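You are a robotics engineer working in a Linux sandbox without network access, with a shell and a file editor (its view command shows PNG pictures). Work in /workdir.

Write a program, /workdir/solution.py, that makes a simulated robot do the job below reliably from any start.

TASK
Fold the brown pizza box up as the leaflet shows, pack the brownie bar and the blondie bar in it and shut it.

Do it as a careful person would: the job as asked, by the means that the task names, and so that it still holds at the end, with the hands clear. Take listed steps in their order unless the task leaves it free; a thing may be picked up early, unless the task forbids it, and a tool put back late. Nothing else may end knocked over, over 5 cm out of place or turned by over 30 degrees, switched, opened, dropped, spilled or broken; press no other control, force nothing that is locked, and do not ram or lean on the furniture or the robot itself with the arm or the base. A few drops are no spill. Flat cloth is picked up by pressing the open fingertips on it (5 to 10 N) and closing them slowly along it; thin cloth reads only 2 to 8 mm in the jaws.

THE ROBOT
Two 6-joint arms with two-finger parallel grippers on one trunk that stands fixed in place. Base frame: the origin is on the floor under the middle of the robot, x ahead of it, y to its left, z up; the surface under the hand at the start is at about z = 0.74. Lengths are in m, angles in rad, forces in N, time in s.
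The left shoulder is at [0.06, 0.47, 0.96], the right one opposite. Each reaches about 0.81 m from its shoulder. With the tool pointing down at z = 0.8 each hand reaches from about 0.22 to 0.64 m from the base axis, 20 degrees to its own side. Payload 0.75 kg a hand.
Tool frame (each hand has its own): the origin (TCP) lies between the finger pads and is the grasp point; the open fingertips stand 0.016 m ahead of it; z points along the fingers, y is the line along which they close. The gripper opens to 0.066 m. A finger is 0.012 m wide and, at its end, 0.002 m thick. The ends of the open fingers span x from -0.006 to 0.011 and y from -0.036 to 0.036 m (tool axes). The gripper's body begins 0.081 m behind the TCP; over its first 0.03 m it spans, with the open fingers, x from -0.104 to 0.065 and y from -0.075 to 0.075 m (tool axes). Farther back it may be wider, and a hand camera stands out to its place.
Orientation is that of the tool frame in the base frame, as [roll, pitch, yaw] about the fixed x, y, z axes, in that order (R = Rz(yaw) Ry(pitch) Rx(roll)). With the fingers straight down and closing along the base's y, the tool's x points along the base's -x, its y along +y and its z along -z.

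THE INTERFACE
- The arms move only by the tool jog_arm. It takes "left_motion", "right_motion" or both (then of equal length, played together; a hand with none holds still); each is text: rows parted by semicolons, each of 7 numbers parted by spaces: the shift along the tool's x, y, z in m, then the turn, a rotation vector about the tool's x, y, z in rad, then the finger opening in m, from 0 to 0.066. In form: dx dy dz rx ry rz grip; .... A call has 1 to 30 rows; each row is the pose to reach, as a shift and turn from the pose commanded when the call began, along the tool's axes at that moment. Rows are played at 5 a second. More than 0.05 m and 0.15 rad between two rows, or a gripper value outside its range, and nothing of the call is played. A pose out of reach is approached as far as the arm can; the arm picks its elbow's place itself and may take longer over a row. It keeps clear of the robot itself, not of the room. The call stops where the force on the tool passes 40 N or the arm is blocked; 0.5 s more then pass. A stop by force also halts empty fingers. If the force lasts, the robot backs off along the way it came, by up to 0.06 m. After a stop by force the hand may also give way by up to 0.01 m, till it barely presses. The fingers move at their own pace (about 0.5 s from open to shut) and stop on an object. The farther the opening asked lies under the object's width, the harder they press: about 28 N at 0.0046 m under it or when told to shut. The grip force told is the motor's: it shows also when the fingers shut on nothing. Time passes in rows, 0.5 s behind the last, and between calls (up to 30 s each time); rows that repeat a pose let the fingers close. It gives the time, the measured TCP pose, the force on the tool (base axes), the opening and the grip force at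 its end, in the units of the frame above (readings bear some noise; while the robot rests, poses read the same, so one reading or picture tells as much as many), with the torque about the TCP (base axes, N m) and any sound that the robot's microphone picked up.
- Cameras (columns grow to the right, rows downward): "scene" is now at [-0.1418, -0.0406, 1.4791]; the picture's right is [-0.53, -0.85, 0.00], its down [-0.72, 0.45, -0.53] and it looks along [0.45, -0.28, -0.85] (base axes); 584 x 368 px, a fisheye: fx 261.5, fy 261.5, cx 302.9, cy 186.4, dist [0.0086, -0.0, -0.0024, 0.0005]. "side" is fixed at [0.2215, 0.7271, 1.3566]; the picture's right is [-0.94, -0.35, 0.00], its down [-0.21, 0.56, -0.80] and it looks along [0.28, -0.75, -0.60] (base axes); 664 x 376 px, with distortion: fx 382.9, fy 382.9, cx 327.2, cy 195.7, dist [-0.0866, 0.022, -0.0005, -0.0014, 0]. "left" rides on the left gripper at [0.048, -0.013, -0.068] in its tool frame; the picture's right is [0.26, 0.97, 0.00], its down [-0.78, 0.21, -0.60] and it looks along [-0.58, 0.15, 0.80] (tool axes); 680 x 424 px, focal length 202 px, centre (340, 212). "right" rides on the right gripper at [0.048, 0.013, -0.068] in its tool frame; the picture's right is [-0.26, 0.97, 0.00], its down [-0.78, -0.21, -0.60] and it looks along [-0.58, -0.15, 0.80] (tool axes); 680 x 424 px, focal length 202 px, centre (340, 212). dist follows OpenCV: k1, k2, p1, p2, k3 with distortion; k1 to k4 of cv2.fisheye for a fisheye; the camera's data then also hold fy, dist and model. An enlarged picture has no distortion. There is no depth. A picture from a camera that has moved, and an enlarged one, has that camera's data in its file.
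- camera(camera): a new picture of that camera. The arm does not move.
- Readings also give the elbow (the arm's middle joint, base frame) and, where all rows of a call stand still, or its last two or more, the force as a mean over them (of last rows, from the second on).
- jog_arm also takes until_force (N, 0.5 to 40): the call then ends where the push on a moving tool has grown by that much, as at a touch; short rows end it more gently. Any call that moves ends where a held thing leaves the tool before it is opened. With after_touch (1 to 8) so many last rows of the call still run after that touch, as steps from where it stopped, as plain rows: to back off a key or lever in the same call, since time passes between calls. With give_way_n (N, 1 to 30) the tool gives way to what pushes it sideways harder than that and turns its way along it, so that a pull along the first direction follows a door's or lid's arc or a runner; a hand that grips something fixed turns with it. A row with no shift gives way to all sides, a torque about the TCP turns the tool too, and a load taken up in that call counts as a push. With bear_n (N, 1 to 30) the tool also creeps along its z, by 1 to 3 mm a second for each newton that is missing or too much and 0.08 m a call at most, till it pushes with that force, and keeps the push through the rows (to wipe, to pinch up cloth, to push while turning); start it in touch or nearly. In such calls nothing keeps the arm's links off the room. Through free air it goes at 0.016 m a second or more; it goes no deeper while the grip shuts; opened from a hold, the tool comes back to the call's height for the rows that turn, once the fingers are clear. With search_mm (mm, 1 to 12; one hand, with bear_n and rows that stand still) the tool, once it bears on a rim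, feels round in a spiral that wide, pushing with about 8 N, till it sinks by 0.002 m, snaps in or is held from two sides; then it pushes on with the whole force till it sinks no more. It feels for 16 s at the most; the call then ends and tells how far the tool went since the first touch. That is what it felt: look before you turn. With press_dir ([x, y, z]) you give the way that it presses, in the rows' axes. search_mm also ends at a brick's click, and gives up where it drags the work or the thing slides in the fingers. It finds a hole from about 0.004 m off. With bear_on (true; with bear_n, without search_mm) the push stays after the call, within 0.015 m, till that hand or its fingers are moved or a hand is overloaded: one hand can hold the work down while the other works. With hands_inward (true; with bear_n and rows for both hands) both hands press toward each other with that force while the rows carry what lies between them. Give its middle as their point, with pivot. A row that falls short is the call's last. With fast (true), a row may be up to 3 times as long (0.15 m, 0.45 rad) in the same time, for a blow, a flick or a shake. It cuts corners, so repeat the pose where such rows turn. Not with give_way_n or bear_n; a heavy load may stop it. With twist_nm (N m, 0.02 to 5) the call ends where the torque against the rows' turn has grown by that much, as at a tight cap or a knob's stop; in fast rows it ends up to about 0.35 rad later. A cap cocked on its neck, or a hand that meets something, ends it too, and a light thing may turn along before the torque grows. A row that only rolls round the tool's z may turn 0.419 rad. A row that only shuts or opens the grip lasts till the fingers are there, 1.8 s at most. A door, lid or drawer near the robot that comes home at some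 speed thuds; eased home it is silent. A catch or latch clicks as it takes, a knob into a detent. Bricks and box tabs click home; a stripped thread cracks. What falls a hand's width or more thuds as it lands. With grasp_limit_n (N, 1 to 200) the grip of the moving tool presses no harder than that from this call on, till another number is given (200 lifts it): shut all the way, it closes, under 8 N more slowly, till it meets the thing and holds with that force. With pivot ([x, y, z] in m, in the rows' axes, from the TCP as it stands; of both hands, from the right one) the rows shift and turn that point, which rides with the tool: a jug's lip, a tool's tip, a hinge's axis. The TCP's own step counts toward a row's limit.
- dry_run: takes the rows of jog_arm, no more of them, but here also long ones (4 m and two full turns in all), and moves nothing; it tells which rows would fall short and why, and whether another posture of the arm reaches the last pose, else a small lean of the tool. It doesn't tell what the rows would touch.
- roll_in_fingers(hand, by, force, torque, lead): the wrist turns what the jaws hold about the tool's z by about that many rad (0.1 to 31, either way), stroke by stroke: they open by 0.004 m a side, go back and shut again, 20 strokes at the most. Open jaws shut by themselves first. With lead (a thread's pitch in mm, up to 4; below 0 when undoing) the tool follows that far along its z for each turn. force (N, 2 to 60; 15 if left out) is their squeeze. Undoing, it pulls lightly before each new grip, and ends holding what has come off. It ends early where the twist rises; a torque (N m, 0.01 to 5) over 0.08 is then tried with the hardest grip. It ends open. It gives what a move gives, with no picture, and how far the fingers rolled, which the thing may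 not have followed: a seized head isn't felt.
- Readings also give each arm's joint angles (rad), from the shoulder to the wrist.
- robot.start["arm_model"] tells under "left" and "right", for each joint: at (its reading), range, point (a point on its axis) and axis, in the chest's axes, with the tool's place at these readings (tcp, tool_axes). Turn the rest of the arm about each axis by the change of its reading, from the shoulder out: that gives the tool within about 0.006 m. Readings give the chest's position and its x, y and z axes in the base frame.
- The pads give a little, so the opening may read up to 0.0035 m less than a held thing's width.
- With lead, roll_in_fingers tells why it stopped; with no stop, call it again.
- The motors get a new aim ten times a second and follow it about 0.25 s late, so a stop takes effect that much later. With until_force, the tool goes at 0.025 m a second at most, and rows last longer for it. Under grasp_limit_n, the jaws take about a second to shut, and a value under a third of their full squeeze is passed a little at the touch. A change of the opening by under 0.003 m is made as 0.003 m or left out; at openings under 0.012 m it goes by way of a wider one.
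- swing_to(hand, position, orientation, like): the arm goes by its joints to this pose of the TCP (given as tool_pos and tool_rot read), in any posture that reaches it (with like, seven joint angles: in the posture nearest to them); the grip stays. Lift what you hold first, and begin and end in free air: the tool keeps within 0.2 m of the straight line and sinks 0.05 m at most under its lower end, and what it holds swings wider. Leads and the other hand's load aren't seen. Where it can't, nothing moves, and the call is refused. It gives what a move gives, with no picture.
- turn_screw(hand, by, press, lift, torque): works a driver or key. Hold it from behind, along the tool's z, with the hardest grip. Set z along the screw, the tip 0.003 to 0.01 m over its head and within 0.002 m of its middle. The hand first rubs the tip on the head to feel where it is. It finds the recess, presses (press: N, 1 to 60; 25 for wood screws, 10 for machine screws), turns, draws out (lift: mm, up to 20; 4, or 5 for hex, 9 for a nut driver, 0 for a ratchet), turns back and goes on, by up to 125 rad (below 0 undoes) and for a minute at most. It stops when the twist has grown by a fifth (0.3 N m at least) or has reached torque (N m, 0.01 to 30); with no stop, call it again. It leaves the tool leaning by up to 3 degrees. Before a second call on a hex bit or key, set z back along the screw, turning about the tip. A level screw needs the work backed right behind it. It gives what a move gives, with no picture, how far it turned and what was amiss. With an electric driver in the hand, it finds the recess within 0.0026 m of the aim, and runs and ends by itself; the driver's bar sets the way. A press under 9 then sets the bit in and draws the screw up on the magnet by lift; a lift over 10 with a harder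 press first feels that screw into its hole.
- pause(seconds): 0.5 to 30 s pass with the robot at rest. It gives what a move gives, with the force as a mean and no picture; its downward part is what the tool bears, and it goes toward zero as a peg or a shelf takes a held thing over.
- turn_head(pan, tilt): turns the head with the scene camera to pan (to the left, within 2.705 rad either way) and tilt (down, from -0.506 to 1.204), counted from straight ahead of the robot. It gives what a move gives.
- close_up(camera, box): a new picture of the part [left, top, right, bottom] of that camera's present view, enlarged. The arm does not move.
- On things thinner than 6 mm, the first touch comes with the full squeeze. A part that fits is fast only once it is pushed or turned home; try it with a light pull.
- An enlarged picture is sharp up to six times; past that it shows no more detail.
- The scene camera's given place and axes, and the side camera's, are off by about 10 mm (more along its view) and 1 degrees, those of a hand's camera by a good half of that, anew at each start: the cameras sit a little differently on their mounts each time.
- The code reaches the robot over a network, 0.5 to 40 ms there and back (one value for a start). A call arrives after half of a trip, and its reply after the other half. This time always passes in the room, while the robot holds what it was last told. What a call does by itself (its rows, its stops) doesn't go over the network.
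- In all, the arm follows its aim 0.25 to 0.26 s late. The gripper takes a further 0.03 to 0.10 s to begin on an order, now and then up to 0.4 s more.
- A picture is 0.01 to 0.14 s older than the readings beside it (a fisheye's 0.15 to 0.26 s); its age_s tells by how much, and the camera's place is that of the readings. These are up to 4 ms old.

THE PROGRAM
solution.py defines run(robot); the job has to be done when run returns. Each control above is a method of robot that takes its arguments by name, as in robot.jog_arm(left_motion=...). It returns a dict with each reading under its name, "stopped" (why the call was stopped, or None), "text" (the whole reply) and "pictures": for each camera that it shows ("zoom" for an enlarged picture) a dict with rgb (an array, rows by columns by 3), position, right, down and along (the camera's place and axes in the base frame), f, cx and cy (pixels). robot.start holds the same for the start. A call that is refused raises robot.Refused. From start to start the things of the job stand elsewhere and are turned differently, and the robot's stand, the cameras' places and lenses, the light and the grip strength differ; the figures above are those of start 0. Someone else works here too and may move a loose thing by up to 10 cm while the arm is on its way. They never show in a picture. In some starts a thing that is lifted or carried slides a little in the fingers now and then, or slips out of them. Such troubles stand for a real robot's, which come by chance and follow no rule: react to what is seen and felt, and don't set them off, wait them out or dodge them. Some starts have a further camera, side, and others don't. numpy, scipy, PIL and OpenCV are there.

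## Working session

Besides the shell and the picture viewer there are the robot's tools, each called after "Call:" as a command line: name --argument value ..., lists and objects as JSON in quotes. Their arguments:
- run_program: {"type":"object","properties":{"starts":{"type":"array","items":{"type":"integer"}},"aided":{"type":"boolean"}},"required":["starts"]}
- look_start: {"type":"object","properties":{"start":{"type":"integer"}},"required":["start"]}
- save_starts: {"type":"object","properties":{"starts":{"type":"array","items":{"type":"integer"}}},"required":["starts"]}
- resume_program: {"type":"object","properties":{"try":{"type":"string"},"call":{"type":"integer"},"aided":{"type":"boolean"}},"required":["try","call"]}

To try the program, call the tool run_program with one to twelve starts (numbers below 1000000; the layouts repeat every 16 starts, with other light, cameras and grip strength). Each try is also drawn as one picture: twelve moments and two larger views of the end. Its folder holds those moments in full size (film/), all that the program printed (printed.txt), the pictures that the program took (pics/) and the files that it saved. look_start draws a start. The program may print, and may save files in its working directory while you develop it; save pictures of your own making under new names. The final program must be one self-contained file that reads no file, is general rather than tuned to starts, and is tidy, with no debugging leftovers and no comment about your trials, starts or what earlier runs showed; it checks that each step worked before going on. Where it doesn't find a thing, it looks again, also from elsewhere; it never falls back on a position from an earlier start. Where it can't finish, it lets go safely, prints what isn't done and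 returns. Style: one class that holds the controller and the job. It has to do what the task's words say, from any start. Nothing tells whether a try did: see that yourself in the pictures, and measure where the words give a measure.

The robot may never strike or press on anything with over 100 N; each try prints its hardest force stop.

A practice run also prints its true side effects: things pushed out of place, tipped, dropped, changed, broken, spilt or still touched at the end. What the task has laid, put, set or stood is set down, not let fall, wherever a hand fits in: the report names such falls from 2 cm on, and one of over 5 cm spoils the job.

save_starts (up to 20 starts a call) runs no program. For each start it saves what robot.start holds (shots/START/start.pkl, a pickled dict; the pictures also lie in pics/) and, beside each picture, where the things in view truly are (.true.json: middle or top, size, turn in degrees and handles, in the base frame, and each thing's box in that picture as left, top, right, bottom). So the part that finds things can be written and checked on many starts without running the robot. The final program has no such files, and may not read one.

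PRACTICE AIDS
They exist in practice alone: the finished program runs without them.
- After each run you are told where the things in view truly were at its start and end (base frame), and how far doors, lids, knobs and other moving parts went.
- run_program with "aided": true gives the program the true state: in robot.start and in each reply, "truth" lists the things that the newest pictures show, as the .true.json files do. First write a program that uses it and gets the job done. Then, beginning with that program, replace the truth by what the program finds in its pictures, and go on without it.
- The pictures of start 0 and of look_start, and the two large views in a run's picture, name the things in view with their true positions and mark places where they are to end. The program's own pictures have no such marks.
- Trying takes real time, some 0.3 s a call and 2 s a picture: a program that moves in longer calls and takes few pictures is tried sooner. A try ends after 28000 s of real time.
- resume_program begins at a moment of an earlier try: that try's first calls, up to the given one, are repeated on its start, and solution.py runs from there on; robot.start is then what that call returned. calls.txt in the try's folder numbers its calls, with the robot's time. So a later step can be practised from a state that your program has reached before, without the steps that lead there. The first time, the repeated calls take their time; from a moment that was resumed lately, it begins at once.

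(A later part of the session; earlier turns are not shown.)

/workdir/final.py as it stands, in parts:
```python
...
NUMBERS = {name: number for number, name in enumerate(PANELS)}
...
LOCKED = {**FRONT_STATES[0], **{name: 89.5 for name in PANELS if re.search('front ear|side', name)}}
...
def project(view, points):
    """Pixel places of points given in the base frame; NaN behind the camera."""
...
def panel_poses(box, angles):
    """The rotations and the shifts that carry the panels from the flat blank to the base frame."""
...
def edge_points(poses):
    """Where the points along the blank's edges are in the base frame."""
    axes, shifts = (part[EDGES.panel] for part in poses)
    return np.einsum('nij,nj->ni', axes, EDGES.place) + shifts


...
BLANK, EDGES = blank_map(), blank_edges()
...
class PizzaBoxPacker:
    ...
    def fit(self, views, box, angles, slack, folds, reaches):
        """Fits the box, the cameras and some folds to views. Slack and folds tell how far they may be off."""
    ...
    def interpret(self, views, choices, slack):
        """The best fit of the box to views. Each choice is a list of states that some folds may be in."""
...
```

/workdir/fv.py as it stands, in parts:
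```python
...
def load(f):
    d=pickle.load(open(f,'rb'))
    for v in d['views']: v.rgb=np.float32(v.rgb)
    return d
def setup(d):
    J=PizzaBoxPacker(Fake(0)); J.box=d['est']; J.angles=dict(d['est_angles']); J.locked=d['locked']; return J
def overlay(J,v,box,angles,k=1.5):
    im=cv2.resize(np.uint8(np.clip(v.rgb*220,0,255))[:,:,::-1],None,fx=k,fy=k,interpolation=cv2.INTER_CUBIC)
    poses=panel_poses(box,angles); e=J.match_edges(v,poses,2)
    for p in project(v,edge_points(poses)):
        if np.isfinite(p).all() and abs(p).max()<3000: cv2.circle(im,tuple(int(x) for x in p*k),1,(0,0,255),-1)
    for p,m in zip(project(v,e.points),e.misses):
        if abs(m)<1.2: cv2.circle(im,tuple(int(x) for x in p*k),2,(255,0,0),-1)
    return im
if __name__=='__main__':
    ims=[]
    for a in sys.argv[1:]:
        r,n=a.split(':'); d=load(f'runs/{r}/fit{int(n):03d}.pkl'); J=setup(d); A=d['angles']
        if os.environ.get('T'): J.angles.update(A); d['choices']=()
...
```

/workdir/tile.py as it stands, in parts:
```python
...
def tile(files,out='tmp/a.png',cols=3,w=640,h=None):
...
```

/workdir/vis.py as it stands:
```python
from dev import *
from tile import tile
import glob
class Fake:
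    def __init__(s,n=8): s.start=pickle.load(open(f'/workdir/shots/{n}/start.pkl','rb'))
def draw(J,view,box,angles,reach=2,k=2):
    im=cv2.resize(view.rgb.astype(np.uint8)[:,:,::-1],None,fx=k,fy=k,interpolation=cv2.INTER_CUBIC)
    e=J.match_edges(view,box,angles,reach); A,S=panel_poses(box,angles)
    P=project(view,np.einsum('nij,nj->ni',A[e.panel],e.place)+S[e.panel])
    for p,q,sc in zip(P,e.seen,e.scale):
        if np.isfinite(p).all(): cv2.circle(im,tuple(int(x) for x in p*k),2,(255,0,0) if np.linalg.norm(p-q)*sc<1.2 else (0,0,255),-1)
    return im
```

Call:
run_program --starts '[20,24,27,31]'

```text
start 20: the program ran to its end; ended at 850 s after 390 calls; force stops 0; side effects: none; picture: runs/051_start20/film.png
truly, at the start (base frame, m): brown pizza box middle [0.343, -0.025, 0.741], turned -17.0 degrees; brownie bar middle [0.293, -0.313, 0.75], turned 20.0 degrees; brown pizza box inside top [0.343, -0.024, 0.742], turned -17.0 degrees; blondie bar middle [0.483, -0.318, 0.75], turned -19.0 degrees; brown pizza box left side middle [0.231, 0.009, 0.741], turned to 0.0 degrees (shut 90.0, open 0.0); brown pizza box left back ear middle [0.266, 0.124, 0.741], turned to 0.0 degrees (shut 90.0, open 0.0); brown pizza box back wall middle [0.378, 0.091, 0.741], turned to -0.0 degrees (shut 90.0, open 0.0); brown pizza box left front ear middle [0.196, -0.107, 0.741], turned to -0.0 degrees (shut 90.0, open 0.0); brown pizza box front wall middle [0.308, -0.14, 0.741], turned to -0.0 degrees (shut 90.0, open 0.0); brown pizza box inner wall middle [0.291, -0.194, 0.741], turned to -0.0 degrees (shut 90.0, open 0.0); brown pizza box wall top middle [0.3, -0.168, 0.741], turned to -0.0 degrees (shut 90.0, open 0.0); brown pizza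 box right side middle [0.455, -0.059, 0.741], turned to 0.0 degrees (shut 90.0, open 0.0); brown pizza box right front ear middle [0.419, -0.175, 0.741], turned to -0.0 degrees (shut 90.0, open 0.0); brown pizza box right back ear middle [0.489, 0.056, 0.741], turned to 0.0 degrees (shut 90.0, open 0.0); brown pizza box lid middle [0.412, 0.203, 0.741], turned to 0.0 degrees (shut 90.0, open 0.0); brown pizza box left lid wing middle [0.309, 0.238, 0.741], turned to 0.0 degrees (shut 90.0, open 0.0)
truly, at the end (base frame, m): brown pizza box middle [0.404, -0.045, 0.741], turned 10.0 degrees; brownie bar middle [0.407, 0.003, 0.752], turned 11.0 degrees; brown pizza box inside top [0.404, -0.044, 0.742], turned 10.0 degrees; blondie bar middle [0.414, -0.076, 0.752], turned 11.0 degrees; brown pizza box wall top middle [0.42, -0.137, 0.793], turned to 82.9 degrees (shut 90.0, open 0.0); brown pizza box left front ear middle [0.359, -0.147, 0.767], turned to 89.6 degrees (shut 90.0, open 0.0); brown pizza box front wall middle [0.421, -0.139, 0.767], turned to 89.5 degrees (shut 90.0, open 0.0); brown pizza box inner wall middle [0.42, -0.134, 0.768], turned to 96.3 degrees (shut 90.0, open 0.0); brown pizza box lid flap middle [0.419, -0.132, 0.767], turned to 89.3 degrees (shut 90.0, open 0.0); brown pizza box right front ear middle [0.481, -0.126, 0.767], turned to 89.6 degrees (shut 90.0, open 0.0); brown pizza box left lid wing middle [0.319, -0.061, 0.77], turned to 91.4 degrees (shut 90.0, open 0.0); brown pizza box left side middle [0.314, -0.061, 0.767], turned to 89.2 degrees (shut 90.0, open 0.0); brown pizza box lid middle [0.404, -0.042, 0.791], turned to 91.0 degrees (shut 90.0, open 0.0); brown pizza box back wall middle [0.388, 0.048, 0.767], turned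 to 90.2 degrees (shut 90.0, open 0.0); brown pizza box left back ear middle [0.326, 0.034, 0.767], turned to 89.7 degrees (shut 90.0, open 0.0); brown pizza box right back ear middle [0.451, 0.056, 0.767], turned to 89.7 degrees (shut 90.0, open 0.0)
truly, parts that move: brown pizza box left side turns from 90 (shut) to 0 (open) degrees: 0 at the start, 0 to 142.7 on the way, 89.2 at the end; brown pizza box left back ear turns from 90 (shut) to 0 (open) degrees: 0 at the start, -9.6 to 150.8 on the way, 89.7 at the end; brown pizza box back wall turns from 90 (shut) to 0 (open) degrees: -0 at the start, -0.3 to 90.5 on the way, 90.2 at the end; brown pizza box left front ear turns from 90 (shut) to 0 (open) degrees: -0 at the start, -9.7 to 135 on the way, 89.6 at the end; brown pizza box front wall turns from 90 (shut) to 0 (open) degrees: -0 at the start, -0.2 to 92.2 on the way, 89.5 at the end; brown pizza box inner wall turns from 90 (shut) to 0 (open) degrees: -0 at the start, -0 to 126 on the way, 96.3 at the end; brown pizza box wall top turns from 90 (shut) to 0 (open) degrees: -0 at the start, -0 to 91.2 on the way, 82.9 at the end; brown pizza box right side turns from 90 (shut) to 0 (open) degrees: 0 at the start, 0 to 143.3 on the way, 89.4 at the end

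start 24: the program ran to its end; ended at 1059 s after 458 calls; force stops 0; side effects: none; picture: runs/051_start24/film.png
truly, at the start (base frame, m): brown pizza box middle [0.431, 0.024, 0.741], turned 6.0 degrees; brownie bar middle [0.35, -0.322, 0.75], turned 3.0 degrees; brown pizza box inside top [0.431, 0.025, 0.742], turned 6.0 degrees; blondie bar middle [0.568, -0.339, 0.75], turned 27.0 degrees; brown pizza box left side middle [0.314, 0.012, 0.741], turned to 0.0 degrees (shut 90.0, open 0.0); brown pizza box left back ear middle [0.303, 0.132, 0.741], turned to 0.0 degrees (shut 90.0, open 0.0); brown pizza box back wall middle [0.419, 0.144, 0.741], turned to -0.0 degrees (shut 90.0, open 0.0); brown pizza box left front ear middle [0.327, -0.109, 0.741], turned to -0.0 degrees (shut 90.0, open 0.0); brown pizza box front wall middle [0.443, -0.096, 0.741], turned to -0.0 degrees (shut 90.0, open 0.0); brown pizza box wall top middle [0.445, -0.125, 0.741], turned to -0.0 degrees (shut 90.0, open 0.0); brown pizza box right side middle [0.548, 0.035, 0.741], turned to 0.0 degrees (shut 90.0, open 0.0); brown pizza box inner wall middle [0.448, -0.153, 0.741], turned to -0.0 degrees (shut 90.0, open 0.0); brown pizza box right back ear middle [0.536, 0.154, 0.741], turned to 0.0 degrees (shut 90.0, open 0.0); brown pizza box left lid wing middle [0.3, 0.254, 0.741], turned to 0.0 degrees (shut 90.0, open 0.0); brown pizza box lid middle [0.408, 0.26, 0.741], turned to 0.0 degrees (shut 90.0, open 0.0); brown pizza box right front ear middle [0.559, -0.086, 0.741], turned to -0.0 degrees (shut 90.0, open 0.0)
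truly, at the end (base frame, m): brown pizza box middle [0.408, -0.046, 0.741], turned 9.0 degrees; brownie bar middle [0.407, 0.007, 0.752], turned -170.0 degrees; brown pizza box inside top [0.408, -0.045, 0.742], turned 9.0 degrees; blondie bar middle [0.419, -0.074, 0.752], turned 9.0 degrees; brown pizza box wall top middle [0.423, -0.137, 0.793], turned to 82.0 degrees (shut 90.0, open 0.0); brown pizza box left front ear middle [0.362, -0.147, 0.767], turned to 89.6 degrees (shut 90.0, open 0.0); brown pizza box front wall middle [0.424, -0.139, 0.767], turned to 89.5 degrees (shut 90.0, open 0.0); brown pizza box inner wall middle [0.423, -0.134, 0.768], turned to 97.2 degrees (shut 90.0, open 0.0); brown pizza box lid flap middle [0.423, -0.132, 0.769], turned to 89.8 degrees (shut 90.0, open 0.0); brown pizza box right front ear middle [0.485, -0.127, 0.767], turned to 89.6 degrees (shut 90.0, open 0.0); brown pizza box left lid wing middle [0.322, -0.061, 0.771], turned to 90.9 degrees (shut 90.0, open 0.0); brown pizza box left side middle [0.318, -0.061, 0.767], turned to 89.2 degrees (shut 90.0, open 0.0); brown pizza box lid middle [0.408, -0.043, 0.792], turned to 90.5 degrees (shut 90.0, open 0.0); brown pizza box back wall middle [0.393, 0.047, 0.767], turned to 90.3 degrees (shut 90.0, open 0.0); brown pizza box left back ear middle [0.33, 0.035, 0.767], turned to 89.8 degrees (shut 90.0, open 0.0); brown pizza box right lid wing middle [0.494, -0.032, 0.771], turned to 91.5 degrees (shut 90.0, open 0.0)
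truly, parts that move: brown pizza box left side turns from 90 (shut) to 0 (open) degrees: 0 at the start, 0 to 142.6 on the way, 89.2 at the end; brown pizza box left back ear turns from 90 (shut) to 0 (open) degrees: 0 at the start, -8.4 to 149.6 on the way, 89.8 at the end; brown pizza box back wall turns from 90 (shut) to 0 (open) degrees: -0 at the start, -0.8 to 90.5 on the way, 90.3 at the end; brown pizza box left front ear turns from 90 (shut) to 0 (open) degrees: -0 at the start, -8.4 to 143.4 on the way, 89.6 at the end; brown pizza box front wall turns from 90 (shut) to 0 (open) degrees: -0 at the start, -0.1 to 91.1 on the way, 89.5 at the end; brown pizza box wall top turns from 90 (shut) to 0 (open) degrees: -0 at the start, -13.5 to 89.3 on the way, 82 at the end; brown pizza box right side turns from 90 (shut) to 0 (open) degrees: 0 at the start, 0 to 144.1 on the way, 89.2 at the end; brown pizza box inner wall turns from 90 (shut) to 0 (open) degrees: -0 at the start, -0.1 to 131.4 on the way, 97.2 at the end

start 27: the program ran to its end; ended at 805 s after 374 calls; force stops 0; side effects: none; picture: runs/051_start27/film.png
truly, at the start (base frame, m): brown pizza box middle [0.37, 0.022, 0.741], turned -6.0 degrees; brownie bar middle [0.351, -0.347, 0.75], turned -5.0 degrees; brown pizza box inside top [0.37, 0.023, 0.742], turned -6.0 degrees; blondie bar middle [0.547, -0.322, 0.75], turned 31.0 degrees; brown pizza box left side middle [0.253, 0.035, 0.741], turned to 0.0 degrees (shut 90.0, open 0.0); brown pizza box left front ear middle [0.241, -0.086, 0.741], turned to -0.0 degrees (shut 90.0, open 0.0); brown pizza box front wall middle [0.357, -0.098, 0.741], turned to -0.0 degrees (shut 90.0, open 0.0); brown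 pizza box wall top middle [0.354, -0.126, 0.741], turned to -0.0 degrees (shut 90.0, open 0.0); brown pizza box left back ear middle [0.267, 0.154, 0.741], turned to 0.0 degrees (shut 90.0, open 0.0); brown pizza box inner wall middle [0.351, -0.154, 0.741], turned to -0.0 degrees (shut 90.0, open 0.0); brown pizza box back wall middle [0.383, 0.142, 0.741], turned to -0.0 degrees (shut 90.0, open 0.0); brown pizza box right side middle [0.486, 0.009, 0.741], turned to 0.0 degrees (shut 90.0, open 0.0); brown pizza box right front ear middle [0.473, -0.111, 0.741], turned to -0.0 degrees (shut 90.0, open 0.0); brown pizza box right back ear middle [0.499, 0.129, 0.741], turned to 0.0 degrees (shut 90.0, open 0.0); brown pizza box left lid wing middle [0.288, 0.274, 0.741], turned to 0.0 degrees (shut 90.0, open 0.0); brown pizza box lid middle [0.395, 0.258, 0.741], turned to 0.0 degrees (shut 90.0, open 0.0)
truly, at the end (base frame, m): brown pizza box middle [0.406, -0.039, 0.741], turned 10.0 degrees; brownie bar middle [0.403, 0.009, 0.752], turned -170.0 degrees; brown pizza box inside top [0.406, -0.038, 0.742], turned 10.0 degrees; blondie bar middle [0.417, -0.067, 0.752], turned 10.0 degrees; brown pizza box left front ear middle [0.36, -0.141, 0.767], turned to 89.6 degrees (shut 90.0, open 0.0); brown pizza box wall top middle [0.422, -0.131, 0.793], turned to 83.1 degrees (shut 90.0, open 0.0); brown pizza box front wall middle [0.422, -0.133, 0.767], turned to 89.5 degrees (shut 90.0, open 0.0); brown pizza box inner wall middle [0.421, -0.128, 0.768], turned to 96.1 degrees (shut 90.0, open 0.0); brown pizza box lid flap middle [0.421, -0.125, 0.767], turned to 89.0 degrees (shut 90.0, open 0.0); brown pizza box right front ear middle [0.483, -0.12,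 0.767], turned to 89.6 degrees (shut 90.0, open 0.0); brown pizza box left lid wing middle [0.32, -0.054, 0.77], turned to 91.0 degrees (shut 90.0, open 0.0); brown pizza box left side middle [0.316, -0.055, 0.767], turned to 89.3 degrees (shut 90.0, open 0.0); brown pizza box lid middle [0.405, -0.036, 0.791], turned to 91.3 degrees (shut 90.0, open 0.0); brown pizza box back wall middle [0.39, 0.054, 0.767], turned to 90.1 degrees (shut 90.0, open 0.0); brown pizza box left back ear middle [0.328, 0.041, 0.767], turned to 89.7 degrees (shut 90.0, open 0.0); brown pizza box right back ear middle [0.453, 0.062, 0.767], turned to 89.7 degrees (shut 90.0, open 0.0)
truly, parts that move: brown pizza box left side turns from 90 (shut) to 0 (open) degrees: 0 at the start, 0 to 144.5 on the way, 89.3 at the end; brown pizza box left front ear turns from 90 (shut) to 0 (open) degrees: -0 at the start, -13.8 to 133.9 on the way, 89.6 at the end; brown pizza box front wall turns from 90 (shut) to 0 (open) degrees: -0 at the start, -0.2 to 91.4 on the way, 89.5 at the end; brown pizza box wall top turns from 90 (shut) to 0 (open) degrees: -0 at the start, -0 to 91.6 on the way, 83.1 at the end; brown pizza box left back ear turns from 90 (shut) to 0 (open) degrees: 0 at the start, -13.8 to 151.5 on the way, 89.7 at the end; brown pizza box inner wall turns from 90 (shut) to 0 (open) degrees: -0 at the start, -0.1 to 126.4 on the way, 96.1 at the end; brown pizza box back wall turns from 90 (shut) to 0 (open) degrees: -0 at the start, -0.6 to 90.5 on the way, 90.1 at the end; brown pizza box right side turns from 90 (shut) to 0 (open) degrees: 0 at the start, 0 to 142.9 on the way, 89.3 at the end

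start 31: the program ran to its end; ended at 829 s after 393 calls; force stops 1, the hardest at 40 N; side effects: none; picture: runs/051_start31/film.png
truly, at the start (base frame, m): brown pizza box middle [0.461, 0.014, 0.741], turned 12.0 degrees; brownie bar middle [0.366, -0.29, 0.75], turned 5.0 degrees; brown pizza box inside top [0.46, 0.015, 0.742], turned 12.0 degrees; blondie bar middle [0.652, -0.264, 0.75], turned 9.0 degrees; brown pizza box left back ear middle [0.321, 0.106, 0.741], turned to 0.0 degrees (shut 90.0, open 0.0); brown pizza box left side middle [0.346, -0.011, 0.741], turned to 0.0 degrees (shut 90.0, open 0.0); brown pizza box back wall middle [0.435, 0.132, 0.741], turned to -0.0 degrees (shut 90.0, open 0.0); brown pizza box left lid wing middle [0.303, 0.227, 0.741], turned to 0.0 degrees (shut 90.0, open 0.0); brown pizza box lid middle [0.41, 0.246, 0.741], turned to 0.0 degrees (shut 90.0, open 0.0); brown pizza box inner wall middle [0.498, -0.159, 0.741], turned to -0.0 degrees (shut 90.0, open 0.0); brown pizza box left front ear middle [0.372, -0.13, 0.741], turned to -0.0 degrees (shut 90.0, open 0.0); brown pizza box right back ear middle [0.549, 0.156, 0.741], turned to 0.0 degrees (shut 90.0, open 0.0); brown pizza box wall top middle [0.492, -0.132, 0.741], turned to -0.0 degrees (shut 90.0, open 0.0); brown pizza box front wall middle [0.486, -0.104, 0.741], turned to -0.0 degrees (shut 90.0, open 0.0); brown pizza box right side middle [0.575, 0.039, 0.741], turned to 0.0 degrees (shut 90.0, open 0.0); brown pizza box right lid wing middle [0.515, 0.273, 0.741], turned to 0.0 degrees (shut 90.0, open 0.0)
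truly, at the end (base frame, m): brown pizza box middle [0.417, -0.054, 0.741], turned 11.0 degrees; brownie bar middle [0.415, -0.006, 0.752], turned 12.0 degrees; brown pizza box inside top [0.417, -0.053, 0.742], turned 11.0 degrees; blondie bar middle [0.424, -0.084, 0.752], turned 11.0 degrees; brown pizza box left front ear middle [0.373, -0.157, 0.767], turned to 89.6 degrees (shut 90.0, open 0.0); brown pizza box wall top middle [0.434, -0.145, 0.793], turned to 85.3 degrees (shut 90.0, open 0.0); brown pizza box front wall middle [0.434, -0.147, 0.767], turned to 89.5 degrees (shut 90.0, open 0.0); brown pizza box inner wall middle [0.433, -0.142, 0.768], turned to 93.9 degrees (shut 90.0, open 0.0); brown pizza box lid flap middle [0.433, -0.14, 0.767], turned to 89.3 degrees (shut 90.0, open 0.0); brown pizza box right front ear middle [0.495, -0.134, 0.767], turned to 89.6 degrees (shut 90.0, open 0.0); brown pizza box left lid wing middle [0.331, -0.071, 0.77], turned to 91.1 degrees (shut 90.0, open 0.0); brown pizza box left side middle [0.327, -0.071, 0.767], turned to 89.3 degrees (shut 90.0, open 0.0); brown pizza box lid middle [0.416, -0.051, 0.791], turned to 91.0 degrees (shut 90.0, open 0.0); brown pizza box back wall middle [0.399, 0.039, 0.767], turned to 90.3 degrees (shut 90.0, open 0.0); brown pizza box left back ear middle [0.337, 0.025, 0.767], turned to 89.8 degrees (shut 90.0, open 0.0); brown pizza box right back ear middle [0.462, 0.048, 0.767], turned to 89.8 degrees (shut 90.0, open 0.0)
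truly, parts that move: brown pizza box left back ear turns from 90 (shut) to 0 (open) degrees: 0 at the start, -10.7 to 149.2 on the way, 89.8 at the end; brown pizza box left side turns from 90 (shut) to 0 (open) degrees: 0 at the start, 0 to 145.5 on the way, 89.3 at the end; brown pizza box back wall turns from 90 (shut) to 0 (open) degrees: -0 at the start, -1.1 to 90.5 on the way, 90.3 at the end; brown pizza box left lid wing turns from 90 (shut) to 0 (open) degrees: 0 at the start, 0 to 152.8 on the way, 91.1 at the end; brown pizza box lid turns from 90 (shut) to 0 (open) degrees: 0 at the start, -8.5 to 91 on the way, 91 at the end; brown pizza box inner wall turns from 90 (shut) to 0 (open) degrees: -0 at the start, -0 to 128.7 on the way, 93.9 at the end; brown pizza box left front ear turns from 90 (shut) to 0 (open) degrees: -0 at the start, -10.3 to 134.9 on the way, 89.6 at the end; brown pizza box right back ear turns from 90 (shut) to 0 (open) degrees: 0 at the start, -11.9 to 152.1 on the way, 89.8 at the end
```

View /workdir/runs/051_start24/film.png

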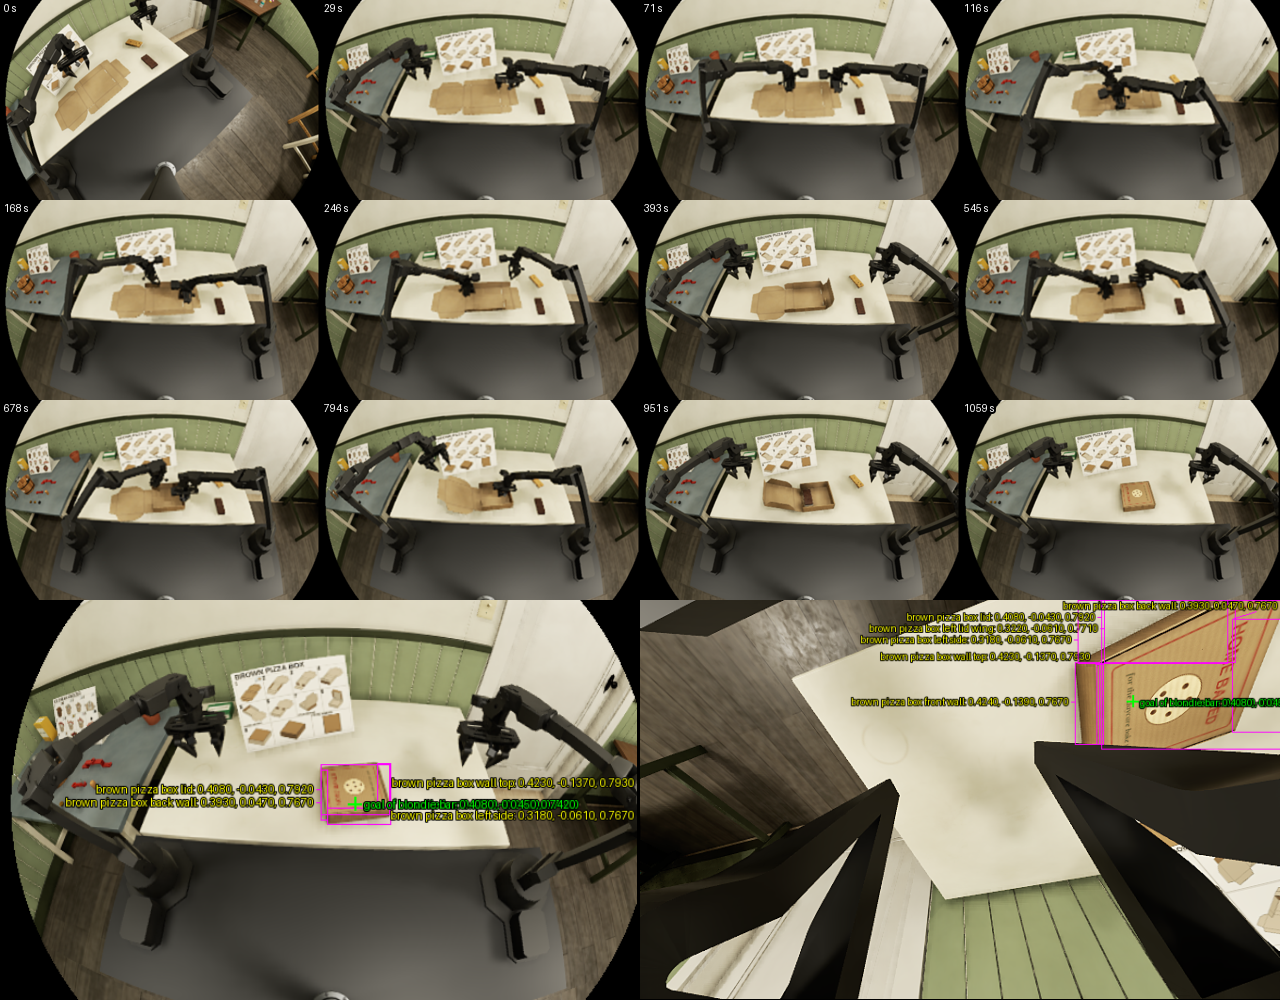

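```bash
cd /workdir && cp solution.py final_v1.py; cat runs/051_start*/printed.txt; grep -n -i "stop" runs/051_start31/calls.txt | cut -c1-200 | head; head -c 600 runs/051_start31/calls.txt
```

```text
1 3.0 s jog_arm
2 4.1 s turn_head
3 5.2 s pause
4 5.2 s camera
5 8.6 s jog_arm
6 8.6 s camera
7 10.7 s jog_arm
8 10.7 s camera
9 14.1 s jog_arm
10 14.1 s camera
11 15.8 s jog_arm
12 15.8 s camera
13 17.6 s jog_arm
14 17.6 s camera
15 19.3 s jog_arm
16 19.4 s camera
17 22.5 s jog_arm
18 25.8 s jog_arm
19 25.8 s camera
20 28.0 s jog_arm
21 28.0 s camera
22 31.3 s jog_arm
23 31.3 s camera
24 33.1 s jog_arm
25 33.1 s camera
26 34.8 s jog_arm
27 34.8 s camera
28 36.6 s jog_arm
29 36.6 s camera
30 39.9 s jog_arm
31 44.0 s close_up
32 45.0 s jog_arm
33 46.0 s turn_head
34 47.1 s pause
35 47.1 s camer
```

```bash
cd /workdir && for s in 7 10 14; do echo "== $s"; grep -n "top\|CHECKPOINT\|STOPPED\|SETB" runs/050_start$s/log.txt | sed -n '/stage2/,$p' | tr -s ' ' | sed -E 's/ dbox \[[^]]*\]//; s/ true-fit \[[^]]*\]//; s/ BOX \[[^]]*\]//' | cut -c1-130 | head -42; done
```

```text
== 7
78:CHECKPOINT stage2 call 158 t 312.2 cpu 14
79: fit#161 pry 622/658 top:-5/1 inner:7/-0
82:lift err [ 0.6 0.3 -1.1] top=12 inner=14
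84: fit#168 pry 663/695 top:-0/1 inner:27/27
85:front up [ 0.6 -97.3 72.6] front=76 top=6 inner=41 FS=78 FFE=86 NS=78 NFE=86
87:roll 46 err [-2.9 8.9 10.2] front=83 top=12 inner=80 FS=81 FFE=88 NS=81 NFE=88
88:back front=48 top=2 inner=41 FFE=80 NFE=80
89:roll 37 err [-4. 9.5 8.1] front=85 top=9 inner=103 FS=86 FFE=89 NS=86 NFE=89
90:pinch 4.9 [ 53. -93.2 28. ] front=90 top=53 inner=126 FS=88 NS=88
92:pressed 6.2 [-54.8 -87.6 56.9] top=89 inner=91
93: fit#196 lock_front 1062/1081 front:89/90 top:89/88 inner:95/91 FS:90/89 FFE:86/90 NS:90/89 NFE:86/90
94:CHECKPOINT stage3 call 196 t 410.7 cpu 19
99:peak err [4.2 1.5 2.3] top=86 inner=94 NBE=153
101: fit#230 hover 646/673 top:88/85 inner:92/96 NBE:78/90
102:peak err [ 9.4 4.8 -1.8] top=84 inner=96 NBE=150
103: fit#235 pinch_fold 720/743 top:88/84 inner:92/96 NBE:77/91
104:SETBACK the near back ear does not stay up NBE=91
106: fit#253 find_anew 1100/1138 top:88/83 inner:92/96 NBE:77/91
107: fit#260 hover 618/643 top:88/83 inner:92/97 NBE:77/90
109: fit#265 pinch_fold 685/707 top:88/83 inner:92/97 NBE:87/91
110: fit#273 hover 564/580 top:88/82 inner:92/99 NBE:87/90
111:peak err [7.5 2.5 6.7] top=82 inner=99 FBE=153 NBE=90
112: fit#279 pinch_fold 563/585 top:88/82 inner:92/99 FBE:88/88 NBE:87/90
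113:CHECKPOINT stage4 call 280 t 616.7 cpu 27
116: fit#294 drag 1006/1058 top:88/79 inner:92/100 NBE:87/90
117:hold 21 [-1. -0. 21.] [ 2.3 -23.8 3.5] top=79
118: fit#299 hover 555/570 top:88/79 inner:92/100 NBE:88/90
119: fit#302 hover 506/527 top:88/79 inner:92/100
123: fit#309 hover 554/568 top:88/79 inner:92/100 flap:4/6
124: fit#312 hover 497/515 top:88/79 inner:92/100
128: fit#319 hover 538/567 top:88/79 inner:92/100 lid:5/4 flap:11/18
131: fit#327 raise_back 726/748 top:88/79 inner:92/100 back:26/28 flap:4/3
132:CHECKPOINT stage5 call 327 t 719.9 cpu 33
133: fit#330 hover 536/584 top:88/79 inner:92/100
135: fit#335 pinch_fold 520/555 top:88/79 inner:92/100 lid:3/9 flap:-3/-3 FBE:86/88 NW:52/52
136: fit#338 hover 542/582 top:88/79 inner:92/100 lid:3/9
138: fit#343 pinch_fold 550/598 top:88/79 inner:92/100 NW:94/92
139: fit#346 hover 538/573 top:88/79 inner:92/100 NW:95/92
141: fit#351 pinch_fold 590/652 top:88/78 inner:92/100 lid:-1/-6 FBE:85/88 FW:52/52 NBE:87/90 NW:96/92
142: fit#354 hover 563/621 top:88/78 inner:92/101 lid:-1/-6 FBE:84/88 NBE:87/90 NW:95/92
144: fit#359 pinch_fold 531/574 top:88/78 inner:92/101 FBE:85/88 FW:90/91 NBE:87/90 NW:95/92
145: fit#362 hover 470/498 top:88/78 inner:92/101 FBE:85/88 NBE:87/90 NW:95/92
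== 10
61:CHECKPOINT stage2 call 126 t 238.7 cpu 12
62: fit#129 pry 608/656 top:-4/0 inner:3/-0
65:lift err [0.1 0.8 1.1] top=14 inner=14
67: fit#136 pry 636/666 top:-7/1 inner:37/24 FFE:80/77
68:front up [ -3.3 -93.9 71.5] front=76 top=7 inner=38 FS=77 FFE=86 NS=76 NFE=86
69: fit#142 raise_front 666/721 front:43/40 top:0/1 inner:22/25 FS:78/77 NS:77/76
70:roll 46 err [-0.4 9.4 10.2] front=85 top=12 inner=74 FS=80 FFE=94 NS=80 NFE=94
71:back front=49 top=2 inner=37 FFE=80 NFE=80
72:roll 36 err [-2.1 9.5 7.2] front=86 top=9 inner=101 FS=85 FFE=89 NS=85 NFE=89
73:pinch 5.9 [ 56.6 -93.5 28.1] front=90 top=52 inner=126 FS=88 NS=88
75:pressed 6.6 [-54.7 -88.7 56.4] top=91 inner=89
76: fit#164 lock_front 1090/1104 front:89/90 top:88/90 inner:92/89 FS:90/89 FFE:86/90 NS:90/89 NFE:83/90
77:CHECKPOINT stage3 call 164 t 337.1 cpu 17
79:peak err [ 2. -1.7 0.3] top=90 inner=91 NBE=149
84:CHECKPOINT stage4 call 192 t 411.2 cpu 19
85:lag [-1.9 -0.6 -0. ] top=87 inner=94 FS=90 FBE=88 TILT 1
87: fit#206 drag 961/1017 top:88/85 NBE:89/86
89: fit#211 hover 533/545 top:88/85 NBE:90/86
90: fit#214 hover 502/516 top:88/85 NBE:90/86
94: fit#221 hover 545/553 top:88/85 NBE:90/86
95: fit#224 hover 497/507 top:88/85 NBE:91/86
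99: fit#231 hover 547/558 top:88/85 flap:4/6 NBE:91/86
100: fit#234 hover 492/508 top:88/85 NBE:91/86
104: fit#241 hover 507/522 top:88/85 lid:5/4 flap:24/26 NBE:90/86
105:STOPPED 243 raise_back/raise_lid stopped in row 13 (right hand): the force on the tool passed its limit at 40 N (the readin
106:SETBACK stopped in row 13 (right hand): the force on the tool passed its limit at 40 N (the readings are from after the stop);
108: fit#260 find_anew 982/1040 top:88/85 NBE:89/85
110: fit#265 hover 519/529 top:88/85 NBE:89/85
113: fit#273 raise_back 702/733 top:88/85 back:26/28 flap:5/3 NBE:89/86
114:CHECKPOINT stage5 call 273 t 580.7 cpu 32
115: fit#276 hover 504/558 top:88/85
117: fit#281 pinch_fold 550/568 top:88/85 lid:-0/2 flap:-3/-4 NW:52/52
118: fit#284 hover 565/611 top:88/85 lid:-1/2
120: fit#289 pinch_fold 543/568 top:88/85 NW:93/92
121: fit#292 hover 447/479 top:88/85
123: fit#297 pinch_fold 524/613 top:88/85 lid:-2/-7 FW:35/52
124: fit#300 hover 546/634 top:88/85 lid:-2/-7 FW:36/52
126: fit#305 pinch_fold 501/551 top:88/85 FBE:85/88 FW:88/89
127: fit#308 hover 467/486 top:88/85 FBE:85/88
129: fit#313 pinch_fold 439/463 top:88/85 lid:2/-1 flap:63/65 NW:97/92
130:CHECKPOINT stage6 call 314 t 692.1 cpu 35
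136: fit#339 move_bar 365/383 top:88/85 back:22/25 lid:1/-2 NW:97/91
== 14
92:CHECKPOINT stage2 call 194 t 346.0 cpu 18
93: fit#197 pry 626/665 top:-7/-1 inner:6/1
96:lift err [1. 1.7 1.7] top=14 inner=15
97:scoop err [-4.4 10.1 0.4] top=-0 inner=4 FFE=101
98: fit#204 pry 641/685 top:-5/-0 inner:8/4
101:lift err [0.5 5.2 4.5] top=14 inner=23
102:scoop err [-0.5 1.5 1.2] front=5 top=16 inner=52
103: fit#211 pry 650/699 top:-4/4 inner:35/23
104:front up [ 0.6 -97. 72.3] front=76 top=10 inner=36 FS=77 FFE=86 NS=77 NFE=86
105: fit#217 raise_front 704/774 front:39/40 top:3/4 inner:26/23 NS:77/77
106:roll 46 err [ 0.4 8.9 10.2] front=82 top=14 inner=77 FS=81 FFE=88 NS=81 NFE=88
107:back front=49 top=4 inner=39 FFE=80 NFE=80
108:roll 36 err [-1.5 10.5 8.2] front=87 top=12 inner=99 FS=84 FFE=89 NS=84 NFE=89
109:pinch 5.3 [ 58.1 -92.2 35.6] front=90 top=52 inner=127 FS=88 NS=88
113:pressed 6.4 [-55.4 -89.8 54.7] top=90 inner=91
114: fit#239 lock_front 1137/1157 front:92/90 top:53/88 inner:106/91 FS:90/89 FFE:83/90 NS:90/89 NFE:83/90
115:CHECKPOINT stage3 call 239 t 460.2 cpu 24
120:peak err [ 0. -0.7 -0.1] top=87 inner=94 NBE=150
125:CHECKPOINT stage4 call 281 t 562.8 cpu 26
126:lag [-1.2 1.4 -0. ] top=85 inner=96 FS=89 FBE=88
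128: fit#295 drag 1024/1085 top:88/83 inner:92/96
130: fit#300 hover 568/586 top:88/83 inner:92/96
131: fit#303 hover 519/545 top:88/83 inner:92/96
135: fit#310 hover 571/590 top:88/83 inner:92/96 flap:5/7
136: fit#313 hover 518/537 top:88/83 inner:92/96
140: fit#320 hover 539/558 top:88/83 inner:92/96 flap:29/25
141:STOPPED 322 raise_back/raise_lid stopped in row 13 (right hand): the force on the tool passed its limit at 40 N (the readin
142:SETBACK stopped in row 13 (right hand): the force on the tool passed its limit at 40 N (the readings are from after the stop);
144: fit#339 find_anew 1036/1107 top:88/83 inner:92/96
146: fit#344 hover 526/553 top:88/83 inner:92/96 flap:31/26
149: fit#352 raise_back 714/767 top:88/83 inner:92/96 back:27/28 flap:4/3
150:CHECKPOINT stage5 call 352 t 710.1 cpu 36
151: fit#355 hover 524/575 top:88/83 inner:92/96
153: fit#360 pinch_fold 531/567 top:88/83 inner:92/96 lid:3/6 flap:-5/-4 NW:52/52
154: fit#363 hover 533/599 top:88/83 inner:92/96 lid:3/6
156: fit#368 pinch_fold 559/611 top:88/83 inner:92/96 lid:1/5 NW:94/92
157: fit#371 hover 480/529 top:88/83 inner:92/96 lid:1/5 NW:95/92
159: fit#376 pinch_fold 494/572 top:88/83 inner:92/96 FW:49/52 NW:95/92
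160: fit#379 hover 558/624 top:88/83 inner:92/96 lid:1/-3 NW:96/92
162: fit#384 pinch_fold 531/579 top:88/83 inner:92/96 FW:90/91 NW:95/92
163: fit#387 hover 526/549 top:88/83 inner:92/96 NW:95/92
165: fit#392 pinch_fold 544/580 top:88/83 inner:92/96 back:23/25 lid:5/3 flap:62/64 NW:95/92
```

```bash
cd /workdir && nproc && ls runs/050_start*/fit*.pkl | wc -l && cat > bat.py <<'EOF'
"""bat.py RUNGLOB [who-regex]: re-interpret all fit dumps, list misreads"""
from fv import *
import glob,re,multiprocessing as mp
def one(f):
    d=load(f)
    if len(sys.argv)>2 and not re.search(sys.argv[2],d['who']): return None
    J=setup(d); A=d['angles']; t=time.process_time(); r=J.interpret(d['views'],d['choices'],d['slack'])
    bad={k:(r.angles[k],A[k]) for k in A if abs(r.angles[k]-A[k])>8 and not(d['locked'] and k in LOCKED) and k!='top'}
    return f,d['who'],r.share,bad,np.abs(d['box']-r.box),time.process_time()-t
if __name__=='__main__':
    cv2.setNumThreads(1)
    R=[r for r in mp.Pool(os.cpu_count()).map(one,sorted(glob.glob('runs/'+sys.argv[1]+'*/fit*.pkl')),4) if r]
    for f,who,share,bad,e,t in R:
        if bad or share<.72 or e[:2].max()>7: print(f[5:-4].replace('_start','s').replace('/fit',':'),who.split('/')[-1],f'{share:.2f}',*[f'{SHORT(k)}:{a:.0f}/{b:.0f}' for k,(a,b) in bad.items()],e if e[:2].max()>7 else '')
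    print(len(R),'fits',sum(bool(r[3]) for r in R),'bad; share pct',np.percentile([r[2] for r in R],[1,5,25,50])*100,'cpu',np.mean([r[5] for r in R]).round(2),np.max([r[5] for r in R]).round(2))
EOF
time OMP_NUM_THREADS=1 OPENBLAS_NUM_THREADS=1 python3 bat.py 050; grep -h "STOPPED\|SOUND.*thud" runs/049*/log.txt runs/050*/log.txt | cut -c1-110 | sed -E 's/STOPPED [0-9]+//; s/row [0-9]+//' | sort | uniq -c
```

```text
2
356
050s1:056 update 0.97 [9.4 2.4 0.4]
050s1:062 update 0.96 [8.7 2.9 0.3]
050s1:069 update 0.93 [8.2 3.6 0.2]
050s1:075 update 0.96 [8.8 0.4 0.4]
050s1:082 update 0.97 [8.6 0.3 0.5]
050s1:087 update 0.95 [8.2 0.5 0.1]
050s1:095 update 0.93 [7.  0.6 0.2]
050s1:101 update 0.91 [7.7 4.2 0.3]
050s1:109 update 0.92 [8.8 3.1 0.1]
050s1:113 update 0.92 [8.2 0.5 0.1]
050s1:119 update 0.89 [7.2 2.1 0.1]
050s1:128 update 0.88 [7.3 3.1 0.5]
050s1:131 update 0.89 inner:12/-0 
050s1:138 update 0.88 inner:-0/24 
050s1:180 update 0.93 [7.8 5.4 0.3]
050s1:186 update 0.96 [7.8 4.8 0. ]
050s1:194 update 0.93 NBE:74/86 [7.2 4.8 0.3]
050s1:199 update 0.97 [7.9 3.9 0.3]
050s1:207 update 0.95 [9.3 1.1 0.3]
050s1:246 update 0.95 [7.1 3.  0.5]
050s1:253 update 0.93 [8.1 4.  0.7]
050s1:261 update 0.96 [8.8 1.9 0. ]
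050s1:264 update 0.87 [8.3 3.1 0. ]
050s1:269 update 0.92 [8.4 3.9 0.1]
050s1:272 update 0.88 [8.3 4.6 0.1]
050s1:277 update 0.91 [9.2 4.1 0.4]
050s1:280 update 0.92 [8.  1.8 0.2]
050s1:285 update 0.87 [10.3  1.8  0.5]
050s1:288 update 0.91 [10.2  1.7  0.4]
050s1:293 update 0.92 [8.8 2.  0.4]
050s1:296 update 0.94 [7.  0.  0.5]
050s1:301 update 0.55 back:26/16 [9.3 8.4 0.3]
050s1:333 update 0.53 back:29/14 flap:52/63 [10.   7.6  0. ]
050s1:353 update 0.54 back:29/14 flap:52/63 [7.9 3.4 0. ]
050s1:378 update 0.55 back:30/14 flap:51/63 [7.6 3.  0.1]
050s1:383 update 0.55 back:30/14 flap:50/63 [8.7 5.6 0.1]
050s1:388 update 0.55 back:29/14 [9.2 8.6 0.2]
050s1:412 update 0.98 [7.2 0.  0.4]
050s10:136 update 0.95 inner:37/24 
050s10:211 update 0.98 [7.4 0.5 0.5]
050s10:214 update 0.97 [7.5 1.4 0.5]
050s10:221 update 0.99 [7.6 1.5 0.5]
050s10:224 update 0.98 [7.6 2.1 0.5]
050s10:234 update 0.97 [7.2 2.1 0.7]
050s10:265 update 0.98 [7.1 0.3 0.5]
050s10:297 update 0.85 FW:36/52 
050s10:300 update 0.86 FW:36/52 
050s14:211 update 0.93 inner:35/23 
050s14:239 update 0.98 inner:106/91 
050s2:138 update 0.93 inner:32/24 
050s2:166 update 0.99 NFE:80/90 
050s2:268 update 0.90 FW:36/52 
050s3:175 update 0.92 [1.3 7.4 1.1]
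050s3:181 update 0.88 [1.2 7.2 0.7]
050s3:190 update 0.89 [1.2 7.2 0.6]
050s3:200 update 0.95 inner:36/18 [0.1 8.3 1. ]
050s3:206 update 0.92 inner:27/18 [0.3 7.1 0.7]
050s3:367 update 0.89 [1.3 7.2 0.9]
050s3:392 update 0.92 [0.4 8.7 0.9]
050s3:418 update 0.88 [1.1 7.2 0.7]
050s5:137 update 0.87 inner:8/20 
050s5:172 update 0.97 inner:97/87 
050s7:209 update 0.95 NBE:73/86 
050s7:217 update 0.96 NBE:74/86 
050s7:222 update 0.96 NBE:76/91 
050s7:230 update 0.96 NBE:78/90 
050s7:253 update 0.97 NBE:77/91 
050s7:260 update 0.96 NBE:77/90 
050s7:265 update 0.96 NBE:77/91 
050s9:202 update 0.96 inner:35/26 
050s9:230 update 0.97 inner:105/90 
356 fits 30 bad; share pct [55.1 85.1 91.5 93.9] cpu 0.65 3.26
      2  raise_back/raise_lid stopped in  (right hand): the force on the tool passed its limit at 40 
real	2m2.644s
user	3m52.242s
sys	0m3.819s
grep: runs/049*/log.txt: No such file or directory
```

```bash
cd /workdir && sed -i 's/if bad or share<.72 or e\[:2\].max()>7:/if bad or share<.72 or e[:2].max()>12:/; s/e if e\[:2\].max()>7 else/e if e[:2].max()>12 else/' bat.py && cat > tmp/z.py <<'EOF'
import sys; sys.path.insert(0,'/workdir')
from fv import *
ims=[]
for a,name in [x.split('=') for x in sys.argv[1:]]:
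    r,n=a.split(':'); d=load(f'runs/{r}/fit{int(n):03d}.pkl'); J=setup(d); A=d['angles']
    f=J.interpret(d['views'],d['choices'],d['slack'])
    for v in f.views[:1]+f.views[-1:]:
        P=project(v,edge_points(panel_poses(f.box,f.angles))[EDGES.panel==NUMBERS[name]]); c=np.nanmean(P,0); s=max(40,np.nanmax(abs(P-c))*1.4)
        k=220/s; raw=cv2.resize(np.uint8(np.clip(v.rgb*220,0,255))[:,:,::-1],None,fx=k,fy=k,interpolation=cv2.INTER_CUBIC)
        for im in (raw,overlay(J,v,f.box,f.angles,k)):
            ims.append(cv2.getRectSubPix(im,(440,440),tuple(c*k)))
    row=[]
    for x in np.arange(-20,21,4)+round(A[name]):
        g=J.fit(f.views,f.box,{**f.angles,name:x},0,{},(2,)); row.append(f'{x}:{g.score-f.score:.0f}')
    print(a,round(f.angles[name]),A[name],*row)
tile(ims,cols=4,w=440,h=440)
EOF
python3 tmp/z.py "050_start7:222=near back ear" "050_start10:297=far wing" "050_start1:138=inner"
```

```text
050_start7:222 76 90.6 71:-2 75:1 79:-0 83:-1 87:2 91:1 95:2 99:-1 103:-3 107:-8 111:-10
050_start10:297 36 52.5 32:-6 36:-5 40:-6 44:-1 48:-4 52:-4 56:-8 60:-8 64:-5 68:-27 72:-28
050_start1:138 0 23.9 4:-4 8:2 12:-34 16:-40 20:-44 24:-54 28:-56 32:-64 36:-80 40:-101 44:-127
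```

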